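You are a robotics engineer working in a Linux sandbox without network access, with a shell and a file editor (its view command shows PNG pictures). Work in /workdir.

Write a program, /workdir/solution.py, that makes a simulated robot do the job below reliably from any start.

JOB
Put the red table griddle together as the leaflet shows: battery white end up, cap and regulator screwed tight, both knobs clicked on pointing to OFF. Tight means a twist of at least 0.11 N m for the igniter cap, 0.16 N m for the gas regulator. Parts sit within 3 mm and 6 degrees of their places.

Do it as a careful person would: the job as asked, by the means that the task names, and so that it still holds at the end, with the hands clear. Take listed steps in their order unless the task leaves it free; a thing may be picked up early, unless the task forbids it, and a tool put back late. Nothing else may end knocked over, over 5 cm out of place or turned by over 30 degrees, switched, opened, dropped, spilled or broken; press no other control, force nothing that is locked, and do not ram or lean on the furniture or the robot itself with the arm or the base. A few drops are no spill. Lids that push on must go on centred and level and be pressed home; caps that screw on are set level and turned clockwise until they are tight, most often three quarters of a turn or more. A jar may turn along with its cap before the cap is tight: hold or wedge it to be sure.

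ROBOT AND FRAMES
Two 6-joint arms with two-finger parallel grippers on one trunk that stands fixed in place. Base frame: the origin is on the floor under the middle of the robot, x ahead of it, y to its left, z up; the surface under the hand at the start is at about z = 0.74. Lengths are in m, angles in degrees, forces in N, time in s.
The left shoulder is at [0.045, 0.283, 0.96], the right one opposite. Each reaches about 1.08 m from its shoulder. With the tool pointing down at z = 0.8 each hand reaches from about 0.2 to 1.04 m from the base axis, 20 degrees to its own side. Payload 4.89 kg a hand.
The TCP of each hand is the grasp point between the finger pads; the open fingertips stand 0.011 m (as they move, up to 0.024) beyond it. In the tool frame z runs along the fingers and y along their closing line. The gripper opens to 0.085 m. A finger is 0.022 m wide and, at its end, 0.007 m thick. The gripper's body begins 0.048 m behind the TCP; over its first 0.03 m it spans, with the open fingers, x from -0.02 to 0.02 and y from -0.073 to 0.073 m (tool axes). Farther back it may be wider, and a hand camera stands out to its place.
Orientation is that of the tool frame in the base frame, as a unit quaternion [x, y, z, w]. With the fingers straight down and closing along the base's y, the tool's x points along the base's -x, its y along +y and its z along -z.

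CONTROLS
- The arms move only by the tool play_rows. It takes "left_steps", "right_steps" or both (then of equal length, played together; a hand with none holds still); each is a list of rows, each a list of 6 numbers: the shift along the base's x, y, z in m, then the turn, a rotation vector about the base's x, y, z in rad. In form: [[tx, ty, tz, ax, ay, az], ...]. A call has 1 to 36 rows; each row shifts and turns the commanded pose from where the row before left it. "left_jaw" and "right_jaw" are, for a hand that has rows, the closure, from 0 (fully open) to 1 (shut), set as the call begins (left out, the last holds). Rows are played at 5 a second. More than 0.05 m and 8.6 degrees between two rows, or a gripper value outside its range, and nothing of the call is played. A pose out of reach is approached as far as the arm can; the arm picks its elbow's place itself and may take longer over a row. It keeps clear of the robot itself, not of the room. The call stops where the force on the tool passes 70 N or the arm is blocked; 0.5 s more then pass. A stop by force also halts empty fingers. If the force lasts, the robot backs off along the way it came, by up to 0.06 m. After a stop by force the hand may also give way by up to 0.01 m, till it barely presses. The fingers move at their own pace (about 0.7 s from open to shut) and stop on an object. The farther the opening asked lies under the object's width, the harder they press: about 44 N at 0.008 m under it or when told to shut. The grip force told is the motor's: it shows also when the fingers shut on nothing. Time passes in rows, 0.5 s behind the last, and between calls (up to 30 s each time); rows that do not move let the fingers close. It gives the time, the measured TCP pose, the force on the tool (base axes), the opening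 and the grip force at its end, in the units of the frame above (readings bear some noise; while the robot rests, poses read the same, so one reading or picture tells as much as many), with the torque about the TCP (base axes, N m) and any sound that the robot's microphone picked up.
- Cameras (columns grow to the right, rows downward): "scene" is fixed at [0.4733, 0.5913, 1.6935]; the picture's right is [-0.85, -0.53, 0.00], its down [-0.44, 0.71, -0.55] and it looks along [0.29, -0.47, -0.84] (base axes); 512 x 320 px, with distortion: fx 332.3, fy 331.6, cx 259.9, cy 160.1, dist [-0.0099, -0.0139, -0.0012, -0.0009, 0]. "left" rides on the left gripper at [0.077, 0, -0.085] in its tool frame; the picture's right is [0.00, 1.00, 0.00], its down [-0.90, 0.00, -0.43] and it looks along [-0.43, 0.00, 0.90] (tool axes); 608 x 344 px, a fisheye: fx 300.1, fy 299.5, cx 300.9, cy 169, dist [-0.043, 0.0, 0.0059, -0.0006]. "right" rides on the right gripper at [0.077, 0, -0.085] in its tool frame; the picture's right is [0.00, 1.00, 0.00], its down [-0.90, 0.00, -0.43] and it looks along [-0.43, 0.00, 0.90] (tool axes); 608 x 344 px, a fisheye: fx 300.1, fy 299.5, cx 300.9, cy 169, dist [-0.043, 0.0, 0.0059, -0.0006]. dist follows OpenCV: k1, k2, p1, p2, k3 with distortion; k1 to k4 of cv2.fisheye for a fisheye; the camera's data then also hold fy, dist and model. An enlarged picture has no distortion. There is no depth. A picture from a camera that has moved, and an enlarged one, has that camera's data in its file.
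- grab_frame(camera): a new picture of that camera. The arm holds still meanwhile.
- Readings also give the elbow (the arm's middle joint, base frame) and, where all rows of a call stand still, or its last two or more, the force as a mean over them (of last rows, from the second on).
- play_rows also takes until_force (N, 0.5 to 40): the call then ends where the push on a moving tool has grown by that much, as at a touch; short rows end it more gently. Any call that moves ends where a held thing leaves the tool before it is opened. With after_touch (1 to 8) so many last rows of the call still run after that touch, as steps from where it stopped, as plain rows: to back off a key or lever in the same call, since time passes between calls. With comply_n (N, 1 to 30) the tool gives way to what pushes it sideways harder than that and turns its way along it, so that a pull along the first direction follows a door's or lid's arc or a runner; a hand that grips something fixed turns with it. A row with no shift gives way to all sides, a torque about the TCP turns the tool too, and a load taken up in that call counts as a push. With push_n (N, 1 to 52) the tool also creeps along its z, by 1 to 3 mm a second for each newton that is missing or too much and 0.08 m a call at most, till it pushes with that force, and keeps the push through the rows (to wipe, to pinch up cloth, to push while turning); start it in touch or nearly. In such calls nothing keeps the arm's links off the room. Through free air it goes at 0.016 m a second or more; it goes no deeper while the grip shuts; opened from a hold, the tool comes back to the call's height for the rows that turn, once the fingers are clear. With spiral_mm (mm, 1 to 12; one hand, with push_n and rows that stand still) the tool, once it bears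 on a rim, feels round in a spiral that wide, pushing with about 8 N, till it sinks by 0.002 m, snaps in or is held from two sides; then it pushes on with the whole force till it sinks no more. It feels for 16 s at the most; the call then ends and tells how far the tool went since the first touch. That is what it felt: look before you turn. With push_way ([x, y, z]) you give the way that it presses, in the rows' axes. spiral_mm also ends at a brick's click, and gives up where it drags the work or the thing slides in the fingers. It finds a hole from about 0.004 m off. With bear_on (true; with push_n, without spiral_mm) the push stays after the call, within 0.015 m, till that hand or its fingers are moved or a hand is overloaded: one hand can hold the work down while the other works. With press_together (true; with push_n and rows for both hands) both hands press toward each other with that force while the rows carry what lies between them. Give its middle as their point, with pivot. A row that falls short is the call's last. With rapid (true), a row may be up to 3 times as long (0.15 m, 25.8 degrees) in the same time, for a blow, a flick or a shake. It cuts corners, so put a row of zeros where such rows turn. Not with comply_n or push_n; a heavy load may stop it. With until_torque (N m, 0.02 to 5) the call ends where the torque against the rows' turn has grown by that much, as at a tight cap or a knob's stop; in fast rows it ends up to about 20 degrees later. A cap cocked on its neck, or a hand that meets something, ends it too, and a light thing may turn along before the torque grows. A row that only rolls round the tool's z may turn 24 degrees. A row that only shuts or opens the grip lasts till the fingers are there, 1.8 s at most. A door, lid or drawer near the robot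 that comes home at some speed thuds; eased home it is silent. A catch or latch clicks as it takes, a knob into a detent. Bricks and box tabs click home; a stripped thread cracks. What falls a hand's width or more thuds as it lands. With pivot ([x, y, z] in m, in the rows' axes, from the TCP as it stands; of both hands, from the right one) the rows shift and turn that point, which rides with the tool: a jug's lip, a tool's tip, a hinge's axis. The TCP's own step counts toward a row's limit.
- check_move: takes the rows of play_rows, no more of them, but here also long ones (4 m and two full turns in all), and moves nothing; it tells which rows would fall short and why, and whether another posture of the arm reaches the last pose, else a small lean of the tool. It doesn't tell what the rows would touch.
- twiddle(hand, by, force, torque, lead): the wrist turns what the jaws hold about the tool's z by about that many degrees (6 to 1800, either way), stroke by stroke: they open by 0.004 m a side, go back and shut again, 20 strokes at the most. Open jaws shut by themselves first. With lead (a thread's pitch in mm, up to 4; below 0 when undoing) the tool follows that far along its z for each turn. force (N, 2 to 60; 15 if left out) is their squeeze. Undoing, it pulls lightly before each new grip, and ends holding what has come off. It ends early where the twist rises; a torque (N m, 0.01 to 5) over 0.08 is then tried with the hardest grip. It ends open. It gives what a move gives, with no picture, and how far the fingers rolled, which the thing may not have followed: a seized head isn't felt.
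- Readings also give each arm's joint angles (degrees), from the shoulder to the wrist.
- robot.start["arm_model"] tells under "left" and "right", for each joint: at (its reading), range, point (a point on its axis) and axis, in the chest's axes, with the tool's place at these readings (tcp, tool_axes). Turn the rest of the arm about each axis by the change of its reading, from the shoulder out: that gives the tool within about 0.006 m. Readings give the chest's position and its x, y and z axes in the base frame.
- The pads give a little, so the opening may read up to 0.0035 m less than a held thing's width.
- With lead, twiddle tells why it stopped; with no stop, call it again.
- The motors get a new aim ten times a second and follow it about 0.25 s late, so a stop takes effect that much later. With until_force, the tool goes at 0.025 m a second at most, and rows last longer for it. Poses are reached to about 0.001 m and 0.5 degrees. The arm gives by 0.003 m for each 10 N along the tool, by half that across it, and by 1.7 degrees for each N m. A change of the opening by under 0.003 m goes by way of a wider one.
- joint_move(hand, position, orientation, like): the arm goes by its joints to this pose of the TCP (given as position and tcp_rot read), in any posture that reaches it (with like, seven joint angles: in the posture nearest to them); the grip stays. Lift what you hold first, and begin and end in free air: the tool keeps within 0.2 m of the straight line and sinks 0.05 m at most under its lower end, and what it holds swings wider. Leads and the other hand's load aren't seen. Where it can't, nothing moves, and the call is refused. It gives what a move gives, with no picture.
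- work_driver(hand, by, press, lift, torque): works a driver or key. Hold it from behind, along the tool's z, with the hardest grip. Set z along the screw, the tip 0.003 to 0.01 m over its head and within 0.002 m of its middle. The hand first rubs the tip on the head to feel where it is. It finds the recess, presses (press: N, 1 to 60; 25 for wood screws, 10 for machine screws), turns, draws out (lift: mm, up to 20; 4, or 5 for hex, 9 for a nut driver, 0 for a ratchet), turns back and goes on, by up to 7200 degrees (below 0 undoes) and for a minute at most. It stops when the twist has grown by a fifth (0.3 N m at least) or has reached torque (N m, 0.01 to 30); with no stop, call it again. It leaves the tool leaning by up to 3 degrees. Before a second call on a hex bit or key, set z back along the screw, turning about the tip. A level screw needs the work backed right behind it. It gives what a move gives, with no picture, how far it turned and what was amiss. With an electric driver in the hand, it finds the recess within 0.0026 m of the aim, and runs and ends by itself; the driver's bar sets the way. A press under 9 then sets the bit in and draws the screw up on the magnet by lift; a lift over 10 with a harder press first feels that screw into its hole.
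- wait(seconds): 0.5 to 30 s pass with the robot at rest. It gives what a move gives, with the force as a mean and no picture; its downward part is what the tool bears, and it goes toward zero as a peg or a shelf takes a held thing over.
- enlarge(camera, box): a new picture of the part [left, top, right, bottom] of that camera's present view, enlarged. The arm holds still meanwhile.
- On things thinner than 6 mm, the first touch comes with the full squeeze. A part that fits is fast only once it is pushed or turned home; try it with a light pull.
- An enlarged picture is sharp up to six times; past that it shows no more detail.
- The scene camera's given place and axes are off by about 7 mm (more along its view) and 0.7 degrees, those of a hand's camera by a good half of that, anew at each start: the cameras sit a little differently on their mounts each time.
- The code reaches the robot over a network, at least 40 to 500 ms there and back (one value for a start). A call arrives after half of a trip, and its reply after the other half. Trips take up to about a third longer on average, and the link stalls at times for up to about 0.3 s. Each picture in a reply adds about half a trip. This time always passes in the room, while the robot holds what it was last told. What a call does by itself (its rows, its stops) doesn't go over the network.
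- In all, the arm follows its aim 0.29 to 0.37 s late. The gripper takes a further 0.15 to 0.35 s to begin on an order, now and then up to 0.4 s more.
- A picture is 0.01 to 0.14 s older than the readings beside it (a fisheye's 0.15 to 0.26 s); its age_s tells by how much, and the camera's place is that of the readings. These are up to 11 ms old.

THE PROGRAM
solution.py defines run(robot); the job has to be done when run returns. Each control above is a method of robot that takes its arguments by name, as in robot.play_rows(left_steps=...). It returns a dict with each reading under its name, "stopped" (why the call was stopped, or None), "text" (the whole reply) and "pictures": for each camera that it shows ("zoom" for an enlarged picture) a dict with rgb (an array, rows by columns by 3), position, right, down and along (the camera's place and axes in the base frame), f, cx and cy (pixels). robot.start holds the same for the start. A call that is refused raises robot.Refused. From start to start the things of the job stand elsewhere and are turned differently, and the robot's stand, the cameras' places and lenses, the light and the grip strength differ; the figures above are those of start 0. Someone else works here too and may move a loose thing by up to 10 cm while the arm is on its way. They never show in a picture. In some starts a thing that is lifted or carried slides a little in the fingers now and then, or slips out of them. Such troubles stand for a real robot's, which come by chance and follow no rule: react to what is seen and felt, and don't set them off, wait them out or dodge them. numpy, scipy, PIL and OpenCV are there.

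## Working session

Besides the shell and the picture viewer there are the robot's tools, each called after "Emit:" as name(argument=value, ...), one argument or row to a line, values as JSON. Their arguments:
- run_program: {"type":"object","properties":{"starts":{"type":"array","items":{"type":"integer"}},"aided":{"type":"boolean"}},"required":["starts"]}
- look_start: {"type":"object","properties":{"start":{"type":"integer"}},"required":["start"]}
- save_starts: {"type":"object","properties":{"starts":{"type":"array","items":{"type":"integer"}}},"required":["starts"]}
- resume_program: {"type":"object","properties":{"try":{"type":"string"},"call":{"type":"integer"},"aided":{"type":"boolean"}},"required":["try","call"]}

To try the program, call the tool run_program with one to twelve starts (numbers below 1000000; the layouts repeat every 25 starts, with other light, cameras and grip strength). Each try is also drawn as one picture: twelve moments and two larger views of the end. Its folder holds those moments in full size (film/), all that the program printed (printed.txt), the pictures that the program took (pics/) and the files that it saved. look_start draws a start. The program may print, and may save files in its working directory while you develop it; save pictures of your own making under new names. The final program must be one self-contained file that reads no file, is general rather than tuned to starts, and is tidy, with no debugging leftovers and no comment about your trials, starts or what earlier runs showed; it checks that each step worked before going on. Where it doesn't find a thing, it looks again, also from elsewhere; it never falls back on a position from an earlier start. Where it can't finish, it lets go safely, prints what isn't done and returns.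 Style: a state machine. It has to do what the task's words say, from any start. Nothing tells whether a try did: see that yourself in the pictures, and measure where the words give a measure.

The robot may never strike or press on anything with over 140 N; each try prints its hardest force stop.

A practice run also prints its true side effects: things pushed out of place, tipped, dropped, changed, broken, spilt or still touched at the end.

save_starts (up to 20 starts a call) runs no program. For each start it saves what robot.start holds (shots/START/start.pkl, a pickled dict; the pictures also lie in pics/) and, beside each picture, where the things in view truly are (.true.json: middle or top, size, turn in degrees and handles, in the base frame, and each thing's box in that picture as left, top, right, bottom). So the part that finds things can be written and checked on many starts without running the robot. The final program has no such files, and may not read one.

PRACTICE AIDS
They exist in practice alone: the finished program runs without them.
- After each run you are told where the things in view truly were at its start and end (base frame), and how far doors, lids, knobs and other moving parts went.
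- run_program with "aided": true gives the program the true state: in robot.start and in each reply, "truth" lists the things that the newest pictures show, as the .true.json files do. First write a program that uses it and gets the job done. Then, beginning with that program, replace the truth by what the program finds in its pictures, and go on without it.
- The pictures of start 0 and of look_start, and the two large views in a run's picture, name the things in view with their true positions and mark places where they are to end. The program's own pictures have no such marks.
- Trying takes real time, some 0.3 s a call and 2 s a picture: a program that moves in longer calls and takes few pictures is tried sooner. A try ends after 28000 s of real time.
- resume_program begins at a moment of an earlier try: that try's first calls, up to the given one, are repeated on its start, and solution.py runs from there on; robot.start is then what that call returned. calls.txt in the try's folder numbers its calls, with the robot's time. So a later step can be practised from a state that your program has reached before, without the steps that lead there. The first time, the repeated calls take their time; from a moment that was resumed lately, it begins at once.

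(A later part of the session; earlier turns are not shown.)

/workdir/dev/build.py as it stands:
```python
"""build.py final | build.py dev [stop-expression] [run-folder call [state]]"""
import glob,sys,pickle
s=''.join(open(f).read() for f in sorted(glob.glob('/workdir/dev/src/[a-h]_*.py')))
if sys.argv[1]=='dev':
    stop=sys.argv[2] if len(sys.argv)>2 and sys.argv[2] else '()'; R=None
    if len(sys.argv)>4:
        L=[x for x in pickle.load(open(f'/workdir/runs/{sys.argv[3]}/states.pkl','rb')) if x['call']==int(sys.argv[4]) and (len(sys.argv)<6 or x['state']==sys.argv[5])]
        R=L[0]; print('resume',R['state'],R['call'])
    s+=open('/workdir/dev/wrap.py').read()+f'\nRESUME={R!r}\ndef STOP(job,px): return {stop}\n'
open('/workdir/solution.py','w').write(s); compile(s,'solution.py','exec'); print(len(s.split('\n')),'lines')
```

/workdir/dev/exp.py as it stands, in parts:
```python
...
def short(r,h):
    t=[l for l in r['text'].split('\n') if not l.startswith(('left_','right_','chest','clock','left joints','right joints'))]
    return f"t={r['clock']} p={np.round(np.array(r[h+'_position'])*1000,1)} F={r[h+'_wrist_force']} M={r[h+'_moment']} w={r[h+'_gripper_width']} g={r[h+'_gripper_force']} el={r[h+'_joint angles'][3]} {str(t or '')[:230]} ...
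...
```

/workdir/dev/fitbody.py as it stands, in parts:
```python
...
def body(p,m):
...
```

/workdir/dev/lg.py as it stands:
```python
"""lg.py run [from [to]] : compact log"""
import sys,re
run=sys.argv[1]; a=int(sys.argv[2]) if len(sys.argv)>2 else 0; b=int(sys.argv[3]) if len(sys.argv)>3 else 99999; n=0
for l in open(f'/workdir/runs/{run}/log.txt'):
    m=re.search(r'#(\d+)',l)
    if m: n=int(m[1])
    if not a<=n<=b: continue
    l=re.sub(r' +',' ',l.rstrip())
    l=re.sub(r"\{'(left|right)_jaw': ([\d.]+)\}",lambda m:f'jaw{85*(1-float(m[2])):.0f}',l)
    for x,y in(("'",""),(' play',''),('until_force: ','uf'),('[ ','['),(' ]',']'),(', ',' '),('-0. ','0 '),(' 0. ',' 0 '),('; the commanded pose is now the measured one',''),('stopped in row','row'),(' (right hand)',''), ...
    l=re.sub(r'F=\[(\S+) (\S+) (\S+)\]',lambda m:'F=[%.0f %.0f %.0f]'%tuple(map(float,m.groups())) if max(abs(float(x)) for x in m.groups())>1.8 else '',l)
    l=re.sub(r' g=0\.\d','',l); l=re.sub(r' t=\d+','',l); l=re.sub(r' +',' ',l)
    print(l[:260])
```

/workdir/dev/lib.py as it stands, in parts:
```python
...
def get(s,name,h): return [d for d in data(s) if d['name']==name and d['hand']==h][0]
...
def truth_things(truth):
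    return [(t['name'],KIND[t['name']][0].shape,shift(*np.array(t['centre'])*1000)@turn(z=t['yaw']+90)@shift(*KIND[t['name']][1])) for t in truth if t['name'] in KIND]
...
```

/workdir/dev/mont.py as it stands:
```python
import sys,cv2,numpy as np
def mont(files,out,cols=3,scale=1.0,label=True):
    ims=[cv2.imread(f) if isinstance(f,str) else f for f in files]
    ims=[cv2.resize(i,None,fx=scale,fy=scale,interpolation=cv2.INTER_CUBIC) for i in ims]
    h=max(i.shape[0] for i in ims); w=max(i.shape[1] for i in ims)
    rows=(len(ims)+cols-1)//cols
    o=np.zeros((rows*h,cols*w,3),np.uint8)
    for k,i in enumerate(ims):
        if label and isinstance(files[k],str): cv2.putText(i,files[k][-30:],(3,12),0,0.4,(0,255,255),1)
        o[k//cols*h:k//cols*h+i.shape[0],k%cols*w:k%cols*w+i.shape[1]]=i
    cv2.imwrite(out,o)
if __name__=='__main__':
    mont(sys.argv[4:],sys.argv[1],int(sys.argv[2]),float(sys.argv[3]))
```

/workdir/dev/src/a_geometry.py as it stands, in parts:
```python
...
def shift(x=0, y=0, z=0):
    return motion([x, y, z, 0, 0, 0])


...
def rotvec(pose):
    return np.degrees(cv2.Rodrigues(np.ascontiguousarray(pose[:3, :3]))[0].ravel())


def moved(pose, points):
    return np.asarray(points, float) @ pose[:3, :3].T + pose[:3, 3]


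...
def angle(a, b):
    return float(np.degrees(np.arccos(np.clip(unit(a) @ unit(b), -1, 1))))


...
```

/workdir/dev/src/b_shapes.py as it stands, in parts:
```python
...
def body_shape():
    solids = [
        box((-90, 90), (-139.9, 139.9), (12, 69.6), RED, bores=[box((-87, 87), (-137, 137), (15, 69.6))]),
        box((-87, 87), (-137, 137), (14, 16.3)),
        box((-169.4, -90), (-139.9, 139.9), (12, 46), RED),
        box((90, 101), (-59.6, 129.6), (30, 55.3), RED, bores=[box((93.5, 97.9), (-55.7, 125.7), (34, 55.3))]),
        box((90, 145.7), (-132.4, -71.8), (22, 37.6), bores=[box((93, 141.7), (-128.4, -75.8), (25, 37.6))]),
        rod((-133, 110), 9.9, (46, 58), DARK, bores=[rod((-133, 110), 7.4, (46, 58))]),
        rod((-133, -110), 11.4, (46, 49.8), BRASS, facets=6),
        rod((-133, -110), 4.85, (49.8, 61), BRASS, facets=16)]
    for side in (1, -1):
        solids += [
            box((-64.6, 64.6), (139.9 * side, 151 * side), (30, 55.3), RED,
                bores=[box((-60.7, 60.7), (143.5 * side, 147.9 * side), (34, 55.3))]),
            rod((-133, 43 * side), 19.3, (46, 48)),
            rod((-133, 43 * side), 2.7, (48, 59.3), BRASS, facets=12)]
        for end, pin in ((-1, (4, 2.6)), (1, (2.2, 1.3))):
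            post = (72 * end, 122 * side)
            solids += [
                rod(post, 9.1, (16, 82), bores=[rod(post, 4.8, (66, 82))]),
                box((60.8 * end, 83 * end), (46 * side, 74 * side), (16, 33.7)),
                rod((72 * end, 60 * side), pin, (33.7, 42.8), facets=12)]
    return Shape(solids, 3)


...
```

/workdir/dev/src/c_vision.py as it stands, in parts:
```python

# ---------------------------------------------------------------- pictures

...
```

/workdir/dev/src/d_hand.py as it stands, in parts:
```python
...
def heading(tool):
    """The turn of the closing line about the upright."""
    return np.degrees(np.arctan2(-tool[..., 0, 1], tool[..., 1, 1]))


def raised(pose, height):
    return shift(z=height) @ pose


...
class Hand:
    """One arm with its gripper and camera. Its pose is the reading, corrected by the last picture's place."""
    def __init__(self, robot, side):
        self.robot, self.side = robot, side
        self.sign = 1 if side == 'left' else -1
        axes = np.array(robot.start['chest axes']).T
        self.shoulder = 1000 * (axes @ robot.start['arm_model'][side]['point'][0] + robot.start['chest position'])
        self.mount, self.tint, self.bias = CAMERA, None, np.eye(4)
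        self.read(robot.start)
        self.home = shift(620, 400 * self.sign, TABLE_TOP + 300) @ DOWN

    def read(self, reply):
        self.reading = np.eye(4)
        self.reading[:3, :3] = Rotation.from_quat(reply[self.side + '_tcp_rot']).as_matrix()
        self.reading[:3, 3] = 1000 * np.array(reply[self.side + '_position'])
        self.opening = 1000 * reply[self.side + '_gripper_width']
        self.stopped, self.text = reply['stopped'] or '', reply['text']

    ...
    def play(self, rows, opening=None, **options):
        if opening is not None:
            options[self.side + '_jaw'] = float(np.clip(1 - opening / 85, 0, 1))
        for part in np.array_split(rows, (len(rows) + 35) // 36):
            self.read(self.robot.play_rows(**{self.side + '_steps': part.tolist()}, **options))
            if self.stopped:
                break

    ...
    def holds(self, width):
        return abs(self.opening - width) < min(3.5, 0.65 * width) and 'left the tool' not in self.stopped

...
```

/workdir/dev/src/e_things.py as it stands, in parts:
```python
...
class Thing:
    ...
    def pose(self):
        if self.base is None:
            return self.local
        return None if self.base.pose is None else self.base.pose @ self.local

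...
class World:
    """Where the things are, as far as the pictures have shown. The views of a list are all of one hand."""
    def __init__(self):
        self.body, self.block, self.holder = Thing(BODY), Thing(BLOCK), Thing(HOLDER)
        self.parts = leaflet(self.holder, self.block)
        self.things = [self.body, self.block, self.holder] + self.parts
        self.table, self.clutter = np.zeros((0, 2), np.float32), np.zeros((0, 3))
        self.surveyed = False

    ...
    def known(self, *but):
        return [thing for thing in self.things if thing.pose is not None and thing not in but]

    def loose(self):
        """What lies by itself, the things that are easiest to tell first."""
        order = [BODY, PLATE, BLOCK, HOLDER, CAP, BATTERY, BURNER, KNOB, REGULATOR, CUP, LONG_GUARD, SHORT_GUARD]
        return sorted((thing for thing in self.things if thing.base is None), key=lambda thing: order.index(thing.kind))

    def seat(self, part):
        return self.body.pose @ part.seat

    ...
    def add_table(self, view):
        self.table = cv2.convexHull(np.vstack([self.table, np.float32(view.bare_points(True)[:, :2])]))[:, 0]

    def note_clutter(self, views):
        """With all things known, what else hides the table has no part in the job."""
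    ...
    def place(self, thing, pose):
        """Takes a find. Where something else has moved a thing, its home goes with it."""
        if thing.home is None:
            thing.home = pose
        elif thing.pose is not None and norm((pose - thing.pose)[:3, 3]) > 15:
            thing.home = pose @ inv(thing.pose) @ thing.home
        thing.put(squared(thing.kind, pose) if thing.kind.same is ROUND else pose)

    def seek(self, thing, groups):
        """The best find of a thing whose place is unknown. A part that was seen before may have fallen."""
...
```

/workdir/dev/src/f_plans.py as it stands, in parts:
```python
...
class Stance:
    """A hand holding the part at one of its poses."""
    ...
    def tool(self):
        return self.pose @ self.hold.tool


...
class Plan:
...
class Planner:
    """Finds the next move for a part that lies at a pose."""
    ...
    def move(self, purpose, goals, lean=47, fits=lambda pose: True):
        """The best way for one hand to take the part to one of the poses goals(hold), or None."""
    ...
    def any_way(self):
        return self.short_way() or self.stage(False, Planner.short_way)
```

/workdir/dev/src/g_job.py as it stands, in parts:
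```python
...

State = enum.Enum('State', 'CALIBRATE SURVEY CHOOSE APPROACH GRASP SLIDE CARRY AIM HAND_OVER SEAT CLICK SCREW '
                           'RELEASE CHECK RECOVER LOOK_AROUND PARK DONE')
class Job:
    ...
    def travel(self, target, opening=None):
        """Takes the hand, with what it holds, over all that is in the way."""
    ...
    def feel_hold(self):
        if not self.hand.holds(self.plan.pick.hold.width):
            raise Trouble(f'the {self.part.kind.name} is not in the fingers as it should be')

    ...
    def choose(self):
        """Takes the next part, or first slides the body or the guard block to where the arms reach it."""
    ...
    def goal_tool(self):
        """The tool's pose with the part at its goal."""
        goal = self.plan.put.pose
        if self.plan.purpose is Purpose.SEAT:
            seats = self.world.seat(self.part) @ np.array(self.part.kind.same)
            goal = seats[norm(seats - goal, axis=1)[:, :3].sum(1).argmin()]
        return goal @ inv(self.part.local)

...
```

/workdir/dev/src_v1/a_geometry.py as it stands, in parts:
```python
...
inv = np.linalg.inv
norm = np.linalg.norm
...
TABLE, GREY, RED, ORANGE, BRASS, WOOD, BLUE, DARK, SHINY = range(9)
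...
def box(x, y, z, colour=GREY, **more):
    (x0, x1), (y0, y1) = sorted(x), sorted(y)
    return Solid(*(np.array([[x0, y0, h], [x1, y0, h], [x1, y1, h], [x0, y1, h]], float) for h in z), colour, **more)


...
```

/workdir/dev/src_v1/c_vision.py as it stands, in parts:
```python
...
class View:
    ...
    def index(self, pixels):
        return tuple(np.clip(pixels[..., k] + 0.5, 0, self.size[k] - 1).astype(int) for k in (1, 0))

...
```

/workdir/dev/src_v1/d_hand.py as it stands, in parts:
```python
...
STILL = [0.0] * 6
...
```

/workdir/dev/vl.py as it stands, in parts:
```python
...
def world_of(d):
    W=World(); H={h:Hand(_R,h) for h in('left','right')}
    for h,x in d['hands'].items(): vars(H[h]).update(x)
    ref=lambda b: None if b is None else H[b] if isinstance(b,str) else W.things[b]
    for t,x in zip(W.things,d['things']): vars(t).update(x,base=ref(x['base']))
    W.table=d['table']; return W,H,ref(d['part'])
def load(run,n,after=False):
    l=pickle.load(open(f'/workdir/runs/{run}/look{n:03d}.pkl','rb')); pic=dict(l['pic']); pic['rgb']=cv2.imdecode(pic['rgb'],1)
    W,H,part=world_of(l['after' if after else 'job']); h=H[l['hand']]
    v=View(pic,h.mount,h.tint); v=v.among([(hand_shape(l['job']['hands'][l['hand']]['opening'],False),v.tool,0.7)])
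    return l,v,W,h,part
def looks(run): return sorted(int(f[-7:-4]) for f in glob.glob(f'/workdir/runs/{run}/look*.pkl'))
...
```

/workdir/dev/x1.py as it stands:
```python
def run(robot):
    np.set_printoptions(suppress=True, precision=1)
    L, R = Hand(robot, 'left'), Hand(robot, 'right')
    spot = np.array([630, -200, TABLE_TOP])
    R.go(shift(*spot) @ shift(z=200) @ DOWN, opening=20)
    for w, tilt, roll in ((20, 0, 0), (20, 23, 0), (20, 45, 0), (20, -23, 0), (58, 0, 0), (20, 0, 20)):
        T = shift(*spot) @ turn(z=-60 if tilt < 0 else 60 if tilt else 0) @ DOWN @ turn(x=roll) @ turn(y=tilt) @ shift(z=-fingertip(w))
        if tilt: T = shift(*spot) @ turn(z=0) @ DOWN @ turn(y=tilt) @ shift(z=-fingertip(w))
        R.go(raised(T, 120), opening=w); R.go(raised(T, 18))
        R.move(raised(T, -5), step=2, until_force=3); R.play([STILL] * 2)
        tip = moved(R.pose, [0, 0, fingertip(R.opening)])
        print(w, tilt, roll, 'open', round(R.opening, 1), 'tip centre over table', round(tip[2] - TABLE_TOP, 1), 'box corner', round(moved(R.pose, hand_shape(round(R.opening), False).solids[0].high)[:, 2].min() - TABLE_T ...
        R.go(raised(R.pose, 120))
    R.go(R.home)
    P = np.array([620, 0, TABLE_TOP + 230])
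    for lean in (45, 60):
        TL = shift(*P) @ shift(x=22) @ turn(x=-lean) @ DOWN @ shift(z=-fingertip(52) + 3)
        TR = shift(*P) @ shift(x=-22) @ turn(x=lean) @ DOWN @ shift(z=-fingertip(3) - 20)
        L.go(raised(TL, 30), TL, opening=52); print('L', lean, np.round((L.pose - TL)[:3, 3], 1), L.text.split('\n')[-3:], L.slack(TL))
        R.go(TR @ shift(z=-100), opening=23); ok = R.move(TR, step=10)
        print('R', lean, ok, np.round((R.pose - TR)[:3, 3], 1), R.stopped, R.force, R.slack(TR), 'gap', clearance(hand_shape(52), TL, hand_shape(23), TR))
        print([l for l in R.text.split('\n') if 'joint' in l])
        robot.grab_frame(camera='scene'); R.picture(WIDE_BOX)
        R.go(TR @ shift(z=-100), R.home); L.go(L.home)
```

```bash
cd /workdir; cat dev/lib.py; ls runs | tr '\n' ' '; du -sh runs; df -h /workdir | tail -1
```

```text
import glob,pickle,json,time
from mont import mont
for _f in sorted(glob.glob('/workdir/dev/src/[a-h]_*.py')): exec(compile(open(_f).read(),_f,'exec'))
def data(s): return pickle.load(open(f'/workdir/runs/012_start{s}/data.pkl','rb'))
def get(s,name,h): return [d for d in data(s) if d['name']==name and d['hand']==h][0]
def draw(view,items,S=1.5,gain=1.4,sees=True):
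    im=cv2.resize(np.clip(view.rgb[...,::-1]*gain,0,255).astype(np.uint8),None,fx=S,fy=S,interpolation=cv2.INTER_CUBIC)
    for shape,pose in items:
        if sees:
            P,uv,n=view.edge_points(shape,pose)
            if not len(P): continue
            o,g=view.nearest_edges(uv,n,2)
        else:
            uv=view.project(moved(pose,shape.points[shape.outline(pose,view.eye)])); o=g=np.zeros(len(uv))
        for u,oo,gg in zip(uv,o,g):
            if np.abs(u).max()<2000: cv2.circle(im,tuple((((u+.5)*S-.5)*16).astype(int)),14,(255,0,255) if gg<2.4 else (0,255,0) if abs(oo)<1 else (255,255,0),-1,cv2.LINE_AA,4)
    return im[::-1,::-1].copy()
def vec(T): return np.round(np.r_[T[:3,3],rotvec(T)],2)
np.set_printoptions(suppress=True,linewidth=200)
KIND={'table griddle body':(BODY,(12,0,-41)),'burner tube':(BURNER,(0,0,-9)),'igniter battery':(BATTERY,(0,0,-25)),'short wind guard':(SHORT_GUARD,(0,0,-26)),'long wind guard':(LONG_GUARD,(0,0,-26)),'drip cup':(CUP,(0,0,-20)),'small cooking plate':(PLATE,(-11,0,-19)),'control knob':(KNOB,(0,0,-10)),'igniter cap':(CAP,(0,0,-10)),'gas regulator':(REGULATOR,(0,0,-25)),'battery holder':(HOLDER,(0,0,-10)),'guard block':(BLOCK,(0,0,-10))}
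def truth_things(truth):
    return [(t['name'],KIND[t['name']][0].shape,shift(*np.array(t['centre'])*1000)@turn(z=t['yaw']+90)@shift(*KIND[t['name']][1])) for t in truth if t['name'] in KIND]
def refmount(s,h):
    x=pickle.load(open('/workdir/dev/ba3.pkl','rb'))[1][s,h]; return CAMERA@motion(np.r_[x[:3],np.degrees(x[3:6]*1e-3)])
def refview(s,n,h):
    d=get(s,n,h); v=View(d['pic'],refmount(s,h)); v.hiders=[(hand_shape(d['read'][h+'_gripper_width']*1000,False),v.tool,1.5)]; return v,d
002_start1 003_start0 004_start0 005_start0 006_start0 007_start0 008_start0 009_start0 010_start0 011_start0 012_start0 012_start1 012_start10 012_start11 012_start2 012_start3 012_start4 012_start5 012_start6 012_start7 012_start8 012_start9 013_start0 014_start0 014_start1 014_start2 014_start3 015_start0 015_start1 015_start2 015_start3 016_start0 016_start1 016_start2 016_start3 016_start4 016_start5 016_start6 016_start7 017_start25 017_start27 017_start29 017_start31 017_start33 017_start34 017_start35 017_start36 018_start0 1.6G	runs
/dev/vda        252G  3.0G   79G   4% /
```

```bash
cd /workdir; cp dev/wrap.py dev/wrap_old.py; cat > dev/wrap.py <<'EOF'


# ======================= development wrapper (not part of the final program)
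import pickle, base64, time, sys, traceback
np.set_printoptions(suppress=True, linewidth=200)
def _v(T): return None if T is None else np.round(np.r_[T[:3,3],rotvec(T)],1)
class _Proxy:
    def __init__(s, r, n): s._r=r; s.n=n; s.start=r.start; s.Refused=r.Refused; s.truth=None; s.pic=None; s.clock=0
    def __getattr__(s, name):
        f=getattr(s._r,name)
        def call(**k):
            s.n+=1; r=f(**k); s.truth=r.get('truth') or s.truth; s.clock=r.get('clock',s.clock)
            if name in('enlarge','grab_frame'):
                s.pic=list(r['pictures'].values())[0]; return r
            h=k.get('hand') or ('left' if 'left_steps' in k else 'right')
            t=[l[:150] for l in r['text'].split('\n') if not l.startswith(('left_','right_','chest','clock','left joints','right joints'))]
            o={a:(round(b,2) if isinstance(b,float) else b) for a,b in k.items() if not a.endswith('_steps') and a!='hand'}
            _log(f"   #{s.n} t={r['clock']:.0f} {h[0]} {name[:4]} n={len(k.get(h+'_steps',[]))} {o or ''} p={np.round(np.array(r[h+'_position'])*1000,1)} F={r[h+'_wrist_force']} w={r[h+'_gripper_width']*1000:.1f} g={r[h+'_gripper_force']} {t or ''}")
            return r
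        return call
_LOG=open('log.txt','w')
def _log(*a): print(*a,file=_LOG,flush=True)
def _dplan(p,kind):
    st=lambda s: dict(vars(s),hand=s.hand.side,hold=[i for i,h in enumerate(kind.holds) if h is s.hold][0])
    try: return p and dict(purpose=p.purpose.name,pick=st(p.pick),put=st(p.put),then=_dplan(p.then,kind))
    except IndexError: return None
def _lplan(d,kind,H):
    st=lambda s: Stance(**dict(s,hand=H[s['hand']],hold=kind.holds[s['hold']]))
    return d and Plan(Purpose[d['purpose']],st(d['pick']),st(d['put']),_lplan(d['then'],kind,H))
def _dump(job):
    W=job.world; H=job.hands
    ref=lambda b: None if b is None else b.side if isinstance(b,Hand) else W.things.index(b)
    return dict(things=[dict({k:v for k,v in vars(t).items() if k not in('kind','shape','seat')},base=ref(t.base)) for t in W.things],table=W.table,clutter=W.clutter,surveyed=W.surveyed,
        hands={h:{k:v for k,v in vars(x).items() if k!='robot'} for h,x in H.items()},hand=job.hand.side,part=ref(job.part),sled=ref(job.sled),
        plan=job.part and _dplan(job.plan,job.part.kind),rest={k:v for k,v in vars(job).items() if k not in('robot','world','hands','hand','part','sled','plan') and not callable(v)})
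def _load(d,robot):
    robot.start=dict(robot.start,**_START0) if robot else None
    job=Job(robot); W=job.world; H=job.hands
    ref=lambda b: None if b is None else H[b] if isinstance(b,str) else W.things[b]
    for t,x in zip(W.things,d['things']): vars(t).update(x,base=ref(x['base']))
    W.table,W.clutter,W.surveyed=d['table'],d['clutter'].reshape(-1,3),d['surveyed']
    for h,x in d['hands'].items(): vars(H[h]).update(x)
    job.hand=H[d['hand']]; job.part=ref(d['part']); job.sled=ref(d['sled']); vars(job).update(d['rest'])
    job.plan=d['plan'] and _lplan(d['plan'],job.part.kind,H)
    return job
def _pack(x):
    if isinstance(x,np.ndarray): return ('ND',x.tolist(),str(x.dtype))
    if isinstance(x,np.generic): return x.item()
    if isinstance(x,dict): return {k:_pack(v) for k,v in x.items()}
    if isinstance(x,list): return [_pack(v) for v in x]
    return x
def _unpack(x):
    if isinstance(x,tuple) and x and x[0]=='ND': return np.array(x[1],x[2])
    if isinstance(x,dict): return {k:_unpack(v) for k,v in x.items()}
    if isinstance(x,list): return [_unpack(v) for v in x]
    return x
def _st(s): return f"{s.hand.side[0]} w{s.hold.width}+{s.spare} c{s.cost:.1f} lean{angle(-s.tool[:3,2],UP):.0f} hd{heading(s.tool):.0f} at{s.tool[:3,3].round()}"
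def _pl(p): return 'none' if p is None else f"{p.purpose.name} [{_st(p.pick)}] -> [{_st(p.put)}]"+(' then '+_pl(p.then) if p.then else '')
_START0={}
def run(robot):
    R=_unpack(RESUME); px=_Proxy(robot,R['call'] if R else 0)
    if R: _START0.update(R['start'])
    start0=R['start'] if R else {k:robot.start[k] for k in('arm_model','chest axes','chest position')}
    job=_load(R['job'],px) if R else Job(px); states=[]; looks=[]; W=job.world; cur=['']
    confirm0,hunt0,look0=World.confirm,World.hunt,Hand.look
    def confirm(w,t,views,*a,**k):
        t0=time.process_time(); m,T=confirm0(w,t,views,*a,**k)
        _log(f"      confirm {t.kind.name} m={m:.2f} d={_v(inv(t.pose)@T)} at {T[:3,3].round()} {time.process_time()-t0:.1f}s")
        if looks: looks[-1]['fits'].append((t.kind.name,T,m))
        return m,T
    def hunt(w,t,views,tumbled):
        t0=time.process_time(); m,T=hunt0(w,t,views,tumbled)
        if m>.3 or tumbled: _log(f"      hunt{'T' if tumbled else ''} {t.kind.name} m={m:.2f} at {None if T is None else moved(T,t.shape.centre).round()} up {None if T is None else T[2,:3].round(2)} {time.process_time()-t0:.1f}s")
        return m,T
    def look(hand):
        v=look0(hand); pic=dict(px.pic); pic['rgb']=cv2.imencode('.png',pic['rgb'])[1]
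        looks.append(dict(n=px.n,state=cur[0],pic=pic,hand=hand.side,job=_dump(job),truth=px.truth,fits=[])); _log(f"   #{px.n} look {hand.side[0]}"); return v
    World.confirm,World.hunt,Hand.look=confirm,hunt,look
    def traced(st,f):
        def g():
            if st.name in STOP(job,px): print('STOP at',st.name,px.n); return State.DONE
            cur[0]=st.name; states.append(dict(call=px.n,state=st.name,job=_dump(job),start=start0))
            _log(f"{st.name} #{px.n} {job.part and job.part.kind.name} {'slide '+job.sled.kind.name if job.sled else ''}")
            k=len(looks); plan=job.plan; t0=time.process_time()
            try: return f()
            except (Trouble,px.Refused) as e: _log('!!! TROUBLE',e); print('#',px.n,end=' '); raise
            except Exception: _log('!!! CRASH',traceback.format_exc()); raise
            finally:
                if job.plan is not plan and st.name=='APPROACH': _log('      plan',_pl(job.plan),f'{time.process_time()-t0:.1f}s')
                for l in looks[k:]: l['after']=_dump(job); pickle.dump(l,open(f"look{l['n']:03d}.pkl",'wb')); l['pic']=None
                pickle.dump(_pack(states),open('states.pkl','wb'))
        return g
    if 'DROP' in STOP(job,px):
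        # practice only: let a part fall on the way now and then, to exercise the recovery
        rng=np.random.default_rng(int(abs(px.start['left_position'][0])*1e4)+px.n); carry0=job.carry; dropped=[]
        def carry():
            h=job.hand; p=job.part
            if p.attempts>1 or p in dropped or job.plan.purpose is not Purpose.SEAT or rng.random()>DROP_P(p.kind): return carry0()
            dropped.append(p)
            got=[]; h.play=lambda rows,*a,**k: got.extend(rows); job.travel(raised(job.goal_tool(),p.kind.entry+15)); del h.play
            top=next((i for i,r in enumerate(got) if r==STILL),1); k=int(min(len(got)-1,top+rng.choice([-1,0,1,2,3,4,5,6,8,10]))); k=max(k,1)
            h.play(got[:k]); at=h.pose[:3,3].copy(); h.play(got[k:k+3],p.kind.width+3.5 if hasattr(p.kind,'width') else job.plan.pick.hold.width+3.5)
            h.play([STILL],job.plan.pick.hold.width+20); h.play([STILL]*2,0); _log('DROPPED',p.kind.name,at.round()); print('DROPPED',p.kind.name,px.n)
            job.feel_hold(); return State.AIM
        job.carry=carry
    for st in State:
        if st is not State.DONE: setattr(job,st.name.lower(),traced(st,getattr(job,st.name.lower())))
    job.run(State[R['state']] if R else State.CALIBRATE)
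    print('clock',px.clock,'calls',px.n,'cpu',round(time.process_time()))
def DROP_P(kind): return .3
EOF
python - <<'EOF'
import re
s=open('/workdir/dev/vl.py').read()
s=s.replace("W.table=d['table']; return","W.table=d['table']; W.clutter=d.get('clutter',W.clutter); W.surveyed=d.get('surveyed',False); return")
open('/workdir/dev/vl.py','w').write(s)
EOF
python dev/build.py dev
```

```text
1839 lines
```

```bash
cd /workdir/dev; cat > t11.py <<'EOF'
"""offline: survey + plans for each part"""
from vl import *
def _st(s): return f"{s.hand.side[0]} w{s.hold.width}+{s.spare} c{s.cost:.1f} lean{angle(-s.tool[:3,2],UP):.0f} hd{heading(s.tool):.0f}"
def _pl(p): return 'none' if p is None else f"{p.purpose.name} [{_st(p.pick)}] -> [{_st(p.put)}]"+(' then '+_pl(p.then) if p.then else '')
if __name__=='__main__':
  for run in sys.argv[1:]:
    L=[load(run,n,True) for n in looks(run)[:5]]; Wo=L[-1][2]
    W=World(); views={'left':[],'right':[]}
    for l,v,*_ in L: views[l['hand']].append(v); W.add_table(v)
    t0=time.time(); out=[]
    for t in W.loose():
        t1=time.time(); m,T=W.seek(t,views.values())
        if m>.76: W.place(t,T)
        d=min([norm(moved(o.pose,o.shape.centre)-moved(T,t.shape.centre)) for o in Wo.known() if o.kind is t.kind],default=-1) if T is not None else -1
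        out.append(f"{t.kind.name.split()[-1]} {m:.2f}/{d:.1f}")
    print(run,f'{time.time()-t0:.0f}s',' '.join(out),flush=True)
EOF
export OMP_NUM_THREADS=1; (python t11.py 016_start0 016_start1 016_start2 016_start3 017_start33 017_start35 > /tmp/a.txt 2>&1 &  python t11.py 016_start4 016_start5 016_start6 016_start7 017_start34 017_start36 > /tmp/b.txt 2>&1; wait); cat /tmp/a.txt /tmp/b.txt
```

```text
Still running in the background as job /tmp/bash_jobs.1000/4e8a728b4272 (pid 5263).
```

```bash
cat /tmp/a.txt /tmp/b.txt; top -bn1 | head -12
```

```text
016_start0 100s body 0.75/16.3 plate 0.84/0.3 block 0.92/2.0 holder 0.95/0.1 cap 0.95/0.2 tube 0.92/0.1 tube 0.91/0.0 knob 0.89/0.2 knob 0.87/0.2 regulator 0.89/0.0 cup 0.88/0.9
016_start1 77s body 0.73/14.5 plate 0.90/0.8 block 0.93/1.6 holder 0.92/0.2 cap 0.96/0.2 tube 0.92/71.6 tube 0.86/0.8 knob 0.85/0.7 knob 0.85/1.1 regulator 0.92/0.3 cup 0.87/0.8
016_start2 97s body 0.73/15.0 plate 0.90/0.3 block 0.93/11.7 holder 0.95/0.4 cap 0.96/0.3 tube 0.88/4.1 tube 0.87/2.6 knob 0.88/0.0 knob 0.80/1.7 regulator 0.84/0.1 cup 0.82/1.1
016_start3 99s body 0.68/14.7 plate 0.88/0.2 block 0.95/1.5 holder 0.95/0.3 cap 0.97/0.1 tube 0.94/1.6 tube 0.92/0.6 knob 0.89/0.4 knob 0.81/1.0 regulator 0.89/0.1 cup 0.77/1.9
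017_start33 96s body 0.65/15.0 plate 0.90/0.2 block 0.94/0.5 holder 0.90/0.1 cap 0.96/0.0 tube 0.95/2.0 tube 0.86/0.1 knob 0.89/0.4 knob 0.85/0.2 regulator 0.88/0.2 cup 0.82/0.8
017_start35 93s body 0.72/15.6 plate 0.71/0.4 block 0.86/0.6 holder 0.91/0.2 cap 0.95/0.1 tube 0.85/0.4 tube 0.85/0.7 knob 0.83/0.2 knob 0.82/0.6 regulator 0.86/0.2 cup 0.76/1.0
016_start4 101s body 0.74/14.9 plate 0.97/0.9 block 0.91/1.7 holder 0.89/0.3 cap 0.94/0.1 tube 0.88/2.4 tube 0.82/2.1 knob 0.86/0.1 knob 0.79/0.7 regulator 0.85/0.2 cup 0.85/1.7
016_start5 77s body 0.63/16.9 plate 0.90/2.2 block 0.90/3.9 holder 0.85/0.3 cap 0.84/0.1 tube 0.91/5.9 tube 0.80/2.3 knob 0.89/0.7 knob 0.76/0.3 regulator 0.74/0.1 cup 0.78/16.7
016_start6 99s body 0.69/15.7 plate 0.94/0.6 block 0.87/0.3 holder 0.93/0.1 cap 0.95/0.1 tube 0.90/0.1 tube 0.88/0.1 knob 0.84/0.3 knob 0.82/0.3 regulator 0.86/0.1 cup 0.86/0.8
016_start7 101s body 0.66/14.7 plate 0.88/0.5 block 0.91/2.2 holder 0.94/0.1 cap 0.96/0.1 tube 0.88/3.7 tube 0.86/0.1 knob 0.88/0.3 knob 0.88/0.2 regulator 0.89/0.1 cup 0.80/1.3
017_start34 96s body 0.69/16.4 plate 0.80/2.7 block 0.85/3.9 holder 0.93/0.0 cap 0.96/0.2 tube 0.91/0.1 tube 0.90/0.1 knob 0.88/0.7 knob 0.84/0.6 regulator 0.87/0.6 cup 0.84/0.8
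017_start36 94s body 0.78/16.1 plate 0.76/1.7 block 0.92/0.5 holder 0.94/0.1 cap 0.96/0.2 tube 0.91/1.1 tube 0.88/0.2 knob 0.86/0.4 knob 0.83/0.4 regulator 0.92/0.3 cup 0.75/2.2
top - 23:54:24 up  5:41,  0 users,  load average: 0.69, 1.65, 1.70
Tasks: 73 total, 1 running, 72 sleep, 0 d-sleep, 0 stopped, 0 zombie
%Cpu(s):  2.4 us,  2.4 sy,  0.0 ni, 95.2 id,  0.0 wa,  0.0 hi,  0.0 si,  0.0 st 
MiB Mem :   3987.3 total,   3518.7 free,    351.0 used,    340.6 buff/cache     
MiB Swap:      0.0 total,      0.0 free,      0.0 used.   3636.2 avail Mem 

  PID USER      PR  NI    VIRT    RES    SHR S  %CPU  %MEM     TIME+ COMMAND
    1 root      10 -10   68600  13952  10048 S   0.0   0.3   1:27.34 process_a+
    2 root      20   0       0      0      0 S   0.0   0.0   0:00.00 kthreadd
    3 root      20   0       0      0      0 S   0.0   0.0   0:00.00 pool_work+
    4 root       0 -20       0      0      0 I   0.0   0.0   0:00.00 kworker/R+
    5 root       0 -20       0      0      0 I   0.0   0.0   0:00.00 kworker/R+
```

```bash
cd /workdir/dev; python - <<'EOF'
s=open('src/b_shapes.py').read()
s=s.replace("""        box((-87, 87), (-137, 137), (14, 16.3)),
""","""        box((-87, 87), (-137, 137), (14, 16.3)),
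        box((-70, 70), (-110, 110), (0, 12), DARK),
""")
open('src/b_shapes.py','w').write(s)
s=open('t11.py').read()
s=s.replace("""        d=min([norm(moved(o.pose,o.shape.centre)-moved(T,t.shape.centre)) for o in Wo.known() if o.kind is t.kind],default=-1) if T is not None else -1
""","""        d=min([norm(moved(P,sh.centre)-moved(T,t.shape.centre)) for _,sh,P in truth_things([x for l in L for x in l[0]['truth']]) if sh is t.shape],default=-1) if T is not None else -1
""")
s=s.replace("    print(run,f'{time.time()-t0:.0f}s'","    W.note_clutter(views['left']+views['right']); pickle.dump(([(t.local,t.home) for t in W.things],W.table,W.clutter),open(f'/tmp/world_{run}.pkl','wb'))\n    print(run,len(W.clutter),f'{time.time()-t0:.0f}s'")
open('t11.py','w').write(s)
EOF
export OMP_NUM_THREADS=1; (python -m cProfile -o /tmp/prof t11.py 016_start5  > /tmp/a.txt 2>&1 &  python t11.py 017_start35 017_start36 > /tmp/b.txt 2>&1; wait); cat /tmp/a.txt /tmp/b.txt; python -c "
import pstats; pstats.Stats('/tmp/prof').sort_stats('cumtime').print_stats(28)" | cut -c1-150 | tail -32
```

```text
016_start5 1775 117s body 0.82/4.0 plate 0.90/1.0 block 0.90/2.4 holder 0.85/2.6 cap 0.84/1.7 tube 0.91/2.2 tube 0.80/4.0 knob 0.87/3.8 knob 0.76/3.6 regulator 0.72/2.1 cup 0.78/2.4
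017_start35 1976 115s body 0.83/2.2 plate 0.71/2.4 block 0.85/1.2 holder 0.91/2.5 cap 0.95/3.1 tube 0.86/1.8 tube 0.86/2.1 knob 0.82/1.6 knob 0.82/2.1 regulator 0.86/2.3 cup 0.75/4.8
017_start36 2101 94s body 0.88/1.7 plate 0.75/1.2 block 0.92/0.3 holder 0.94/0.9 cap 0.96/1.1 tube 0.91/1.5 tube 0.89/0.9 knob 0.85/0.8 knob 0.83/1.0 regulator 0.92/1.3 cup 0.73/0.9

   ncalls  tottime  percall  cumtime  percall filename:lineno(function)
    391/1    0.012    0.000  121.673  121.673 {built-in method builtins.exec}
        1    0.003    0.003  121.673  121.673 t11.py:1(<module>)
       11    0.000    0.000  116.681   10.607 /workdir/dev/src/e_things.py:338(seek)
 1222/980    0.003    0.000  116.661    0.119 {built-in method builtins.max}
    33/11    0.000    0.000  116.658   10.605 /workdir/dev/src/c_vision.py:319(best_of)
       33    0.017    0.001  116.658    3.535 /workdir/dev/src/e_things.py:342(<genexpr>)
       22    0.003    0.000  116.641    5.302 /workdir/dev/src/e_things.py:289(hunt)
       22    0.021    0.001  100.155    4.553 /workdir/dev/src/c_vision.py:298(search)
     1204    0.078    0.000   88.799    0.074 {built-in method builtins.sum}
      307    0.030    0.000   87.892    0.286 /workdir/dev/src/c_vision.py:249(shares)
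     1892    0.130    0.000   87.801    0.046 /workdir/dev/src/c_vision.py:251(<genexpr>)
     1352   23.028    0.017   87.670    0.065 /workdir/dev/src/c_vision.py:164(tally)
      220    0.015    0.000   87.664    0.398 /workdir/dev/src/c_vision.py:256(merits)
    21644    8.871    0.000   40.343    0.002 /workdir/dev/src/a_geometry.py:172(cast)
    82196    0.427    0.000   33.643    0.000 /workdir/dev/src/c_vision.py:170(<genexpr>)
     2399    1.245    0.001   33.216    0.014 /workdir/dev/src/c_vision.py:29(sketch)
    66463    1.528    0.000   26.853    0.000 /workdir/dev/src/a_geometry.py:114(hit)
    87413   12.545    0.000   25.299    0.000 /workdir/dev/src/a_geometry.py:109(span)
   245780   18.070    0.000   18.070    0.000 {method 'reduce' of 'numpy.ufunc' objects}
     3737    1.250    0.000   15.832    0.004 /workdir/dev/src/a_geometry.py:185(outline)
     1338    0.429    0.000   13.081    0.010 /workdir/dev/src/c_vision.py:184(edge_points)
     6030   12.692    0.002   12.692    0.002 /workdir/dev/src/c_vision.py:113(pixels)
       87    0.004    0.000   10.499    0.121 /workdir/dev/src/c_vision.py:289(judge)
       87    0.307    0.004   10.229    0.118 /workdir/dev/src/c_vision.py:213(fit)
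       22    0.109    0.005    9.462    0.430 /workdir/dev/src/e_things.py:270(seeds)
       55    0.132    0.002    8.865    0.161 /workdir/dev/src/c_vision.py:159(odd_points)
    90924    0.160    0.000    8.578    0.000 {method 'min' of 'numpy.ndarray' objects}
     1403    0.458    0.000    8.453    0.006 /workdir/dev/src/c_vision.py:119(cast)
```

```bash
cd /workdir/dev; cat > t12.py <<'EOF'
"""offline: nominal plans from true places"""
from t11 import *
class R:
    Refused=RuntimeError
def job_for(s):
    R.start=pickle.load(open(f'/workdir/shots/{s}/start.pkl','rb')); job=Job(R); W=job.world
    tr={}
    for f in glob.glob(f'/workdir/shots/{s}/**/*.true.json',recursive=True):
        j=json.load(open(f)); j=j if isinstance(j,list) else j.get('things',j)
        for t in j: tr[t['name'],tuple(t['centre'])]=t
    things=truth_things(list(tr.values()))
    for t in W.things:
        if t.base is None:
            x=next((x for x in things if x[1] is t.shape),None)
            if x is None: print('no truth',t.kind.name); continue
            things=[y for y in things if y is not x]; W.place(t,x[2])
    W.table=np.float32([[590,-450],[1050,-450],[1050,650],[590,650]]); W.surveyed=True
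    return job
if __name__=='__main__':
  for s in map(int,sys.argv[1:]):
    job=job_for(s); W=job.world; print('== start',s,vec(W.body.pose))
    for _ in range(20):
        if job.choose() is State.PARK: break
        part=job.part; t0=time.time()
        P=Planner(W,list(job.hands.values()),part,part.pose,lift=not job.sled)
        if job.sled:
            goals=shift(*job.way)@part.pose@np.array(part.kind.same); plan=P.move(Purpose.SLIDE,lambda hold:goals,part.kind.lean)
            print(' slide',job.sled.kind.name,job.way.round(),_pl(plan),f'{time.time()-t0:.1f}s'); job.sled.put(shift(*job.way)@job.sled.pose); continue
        plan=P.any_way(); print(' ',part.kind.name,_pl(plan),f'{time.time()-t0:.1f}s',flush=True)
        if plan and plan.purpose is Purpose.STAGE: part.put(plan.put.pose); continue
        part.put(W.seat(part),W.body); part.done=True
EOF
ls ../shots/0 ../shots/0/pics; export OMP_NUM_THREADS=1; timeout 500 python t12.py 0 1
```

```text
../shots/0:
pics
start.pkl

../shots/0/pics:
000_left.json
000_left.png
000_left.true.json
000_right.json
000_right.png
000_right.true.json
000_scene.json
000_scene.png
000_scene.true.json
no truth guard block
== start 0 [851.98  76.63 740.     0.     0.     3.  ]Traceback (most recent call last):
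  File "/workdir/dev/t12.py", line 23, in <module>
    if job.choose() is State.PARK: break
       ~~~~~~~~~~^^
  File "/workdir/dev/src/g_job.py", line 174, in choose
    for sled, handle, way in self.slides(todo) if todo[0].attempts < 5 else ():
                             ^^^^^^^^^^^^^^^^^^^^^^^^^^^^^^^^^^^^^^^^^^^^^^^^^
  File "/workdir/dev/src/g_job.py", line 158, in slides
    pull = max(self.pull_needed(body, [part], attrgetter('seat')) for part in todo)
  File "/workdir/dev/src/g_job.py", line 158, in <genexpr>
    pull = max(self.pull_needed(body, [part], attrgetter('seat')) for part in todo)
               ~~~~~~~~~~~~~~~~^^^^^^^^^^^^^^^^^^^^^^^^^^^^^^^^^^
  File "/workdir/dev/src/g_job.py", line 139, in pull_needed
    hands = [self.hands['left' if part.pose[1, 3] > 40 else 'right'] for part in parts]
                                  ~~~~~~~~~^^^^^^
TypeError: 'NoneType' object is not subscriptable
```

```bash
cd /workdir/dev; python - <<'EOF'
s=open('t12.py').read()
a=s.index("def job_for"); b=s.index("if __name__")
s=s[:a]+'''def job_for(s):
    run=f'016_start{s}' if s<8 else f'017_start{s+25}'
    R.start=pickle.load(open(f'/workdir/shots/{s}/start.pkl','rb')); job=Job(R); W=job.world
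    Wo=load(run,looks(run)[4],True)[2]
    for t,o in zip(W.things,Wo.things):
        if t.base is None: W.place(t,o.pose)
    W.table=Wo.table; W.surveyed=True
    return job
'''+s[b:]
open('t12.py','w').write(s)
EOF
export OMP_NUM_THREADS=1; timeout 500 python t12.py 0 1
```

```text
== start 0 [851.97  76.1  740.4    0.     0.01   3.12]Traceback (most recent call last):
  File "/workdir/dev/t12.py", line 22, in <module>
    print(' slide',job.sled.kind.name,job.way.round(),_pl(plan),f'{time.time()-t0:.1f}s'); job.sled.put(shift(*job.way)@job.sled.pose); continue
                                                      ^^^
NameError: name '_pl' is not defined
```

```bash
cd /workdir/dev; sed -i 's/^from t11 import \*/from t11 import *\nfrom t11 import _pl/' t12.py; sed -i 's/^class R:/from vl import _R\nclass R:/' t12.py; export OMP_NUM_THREADS=1; timeout 500 python t12.py 0 1
```

```text
== start 0 [851.97  76.1  740.4    0.     0.01   3.12]
 slide body [-39.  -2.   0.] SLIDE [l w3+20 c1.2 lean0 hd-87] -> [l w3+9 c1.2 lean0 hd-87] 0.1s
  burner tube SEAT [r w18+20 c0.8 lean8 hd-2] -> [r w18+9 c0.7 lean8 hd3] 2.9s
  burner tube SEAT [r w18+20 c5.6 lean10 hd-0] -> [r w18+9 c2.1 lean10 hd3] 4.3sTraceback (most recent call last):
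  File "/workdir/dev/t12.py", line 25, in <module>
    plan=P.any_way(); print(' ',part.kind.name,_pl(plan),f'{time.time()-t0:.1f}s',flush=True)
  File "/workdir/dev/src/f_plans.py", line 150, in any_way
    return self.short_way() or self.stage(False, Planner.short_way)
           ~~~~~~~~~~~~~~^^
  File "/workdir/dev/src/f_plans.py", line 147, in short_way
    return self.seat() or self.stage(True, Planner.seat) or self.hand_over()
                                                            ~~~~~~~~~~~~~~^^
  File "/workdir/dev/src/f_plans.py", line 124, in hand_over
    for giver, taker in itertools.permutations(self.hands * (self.part.shape.radius > 60), 2):
                                               ~~~~~~~~~~~^~~~~~~~~~~~~~~~~~~~~~~~~~~~~~~
TypeError: can't multiply sequence by non-int of type 'numpy.bool'
```

```bash
cd /workdir/dev; grep -n -i "battery" src_v1/*.py | cut -c1-220; python lg.py 016_start2 | grep -n -A22 "APPROACH.*battery" | head -60
```

```text
src_v1/b_shapes.py:54:BATTERY_SHAPE = Shape([rod((0, 0), 7, (0, 35.5), BLUE), rod((0, 0), 7, (35.5, 48.5)), rod((0, 0), 2.6, (48.5, 50))])
src_v1/e_things.py:39:HOLDER = Kind('battery holder', HOLDER_SHAPE, steps(37.5, 15))
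src_v1/e_things.py:42:BATTERY = Kind('battery', BATTERY_SHAPE, grips=[(0, 0, 41)], depth=9, width=14, same=ROUND, entry=42, rest=13)
src_v1/e_things.py:80:        Thing(BATTERY, shift(-133, 110, 16), holder, shift(z=6)),
src_v1/f_job.py:282:            hand.move(raised(goal, rest - (0 if kind is BATTERY and rest else 3)), step=2, until_force=4)
95:APPROACH #50 battery
96- #51 r n=9 jaw60 p=[928.5 -148.3 859.4] w=60.0
97- #52 look r
98- search group reach=12 merit=0.93 at [926.6 -148.3 740.1 0 0 -3.3] [-1.3 -1.2 0 0 0 0.5] 0.3s
99- fit battery sup=0.90 d=[0 0.1 0 0 0 0.] at [926.6 -148.3 746.1 0 -0.1 -3.3]
100:APPROACH #52 battery
101-GRASP #52 battery
102- #53 r n=1 jaw34 p=[925.5 -148.5 859.] w=33.8
103- #54 r n=12 {uf6} p=[926.5 -149.3 804.5] w=33.8
104- #55 r n=1 jaw0 p=[926.4 -149.3 804.4] w=13.9 g=24.9
105-CARRY #55 battery
106- #56 r n=21 p=[748.1 191. 892.5] w=13.9 g=24.5
107-AIM #56 battery
108- #57 look r
109- fit battery sup=0.91 d=[0.7 0.1 0.7 0.2 -0.7 0.] at [749.3 191.9 834.7 0.1 -0.7 16.8]
110- fit body sup=0.97 d=[0.2 0.7 0 0 0 -0.] at [885.3 84.9 740.3 0 0 1.6]
111-SEAT #57 battery
112- #58 r n=1 p=[748.3 190.2 892.7] w=13.9 g=25.3
113- #59 r n=7 {uf6} p=[749.6 189.6 858.7] w=13.9 g=24.5
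114- #60 r n=1 p=[748.6 191.1 858.7] w=13.9 g=25.1
115- #61 r n=1 p=[748.1 189.7 859.6] w=13.9 g=25.0
116- #62 r n=1 p=[749.3 190.8 858.5] w=13.9 g=25.2
117- #63 r n=1 p=[748.4 190.8 859.9] w=13.9 g=24.2
118- #64 r n=17 {uf4} p=[748.9 190.6 826.8] w=13.9 g=25.6
119-RELEASE #64 battery
120- #65 r n=1 jaw23 p=[748.6 189.4 826.8] w=22.8
121- #66 r n=1 p=[748.6 189.3 837.8] w=22.8
122- #67 r n=1 jaw60 p=[749. 190.3 863.5] w=60.5
```

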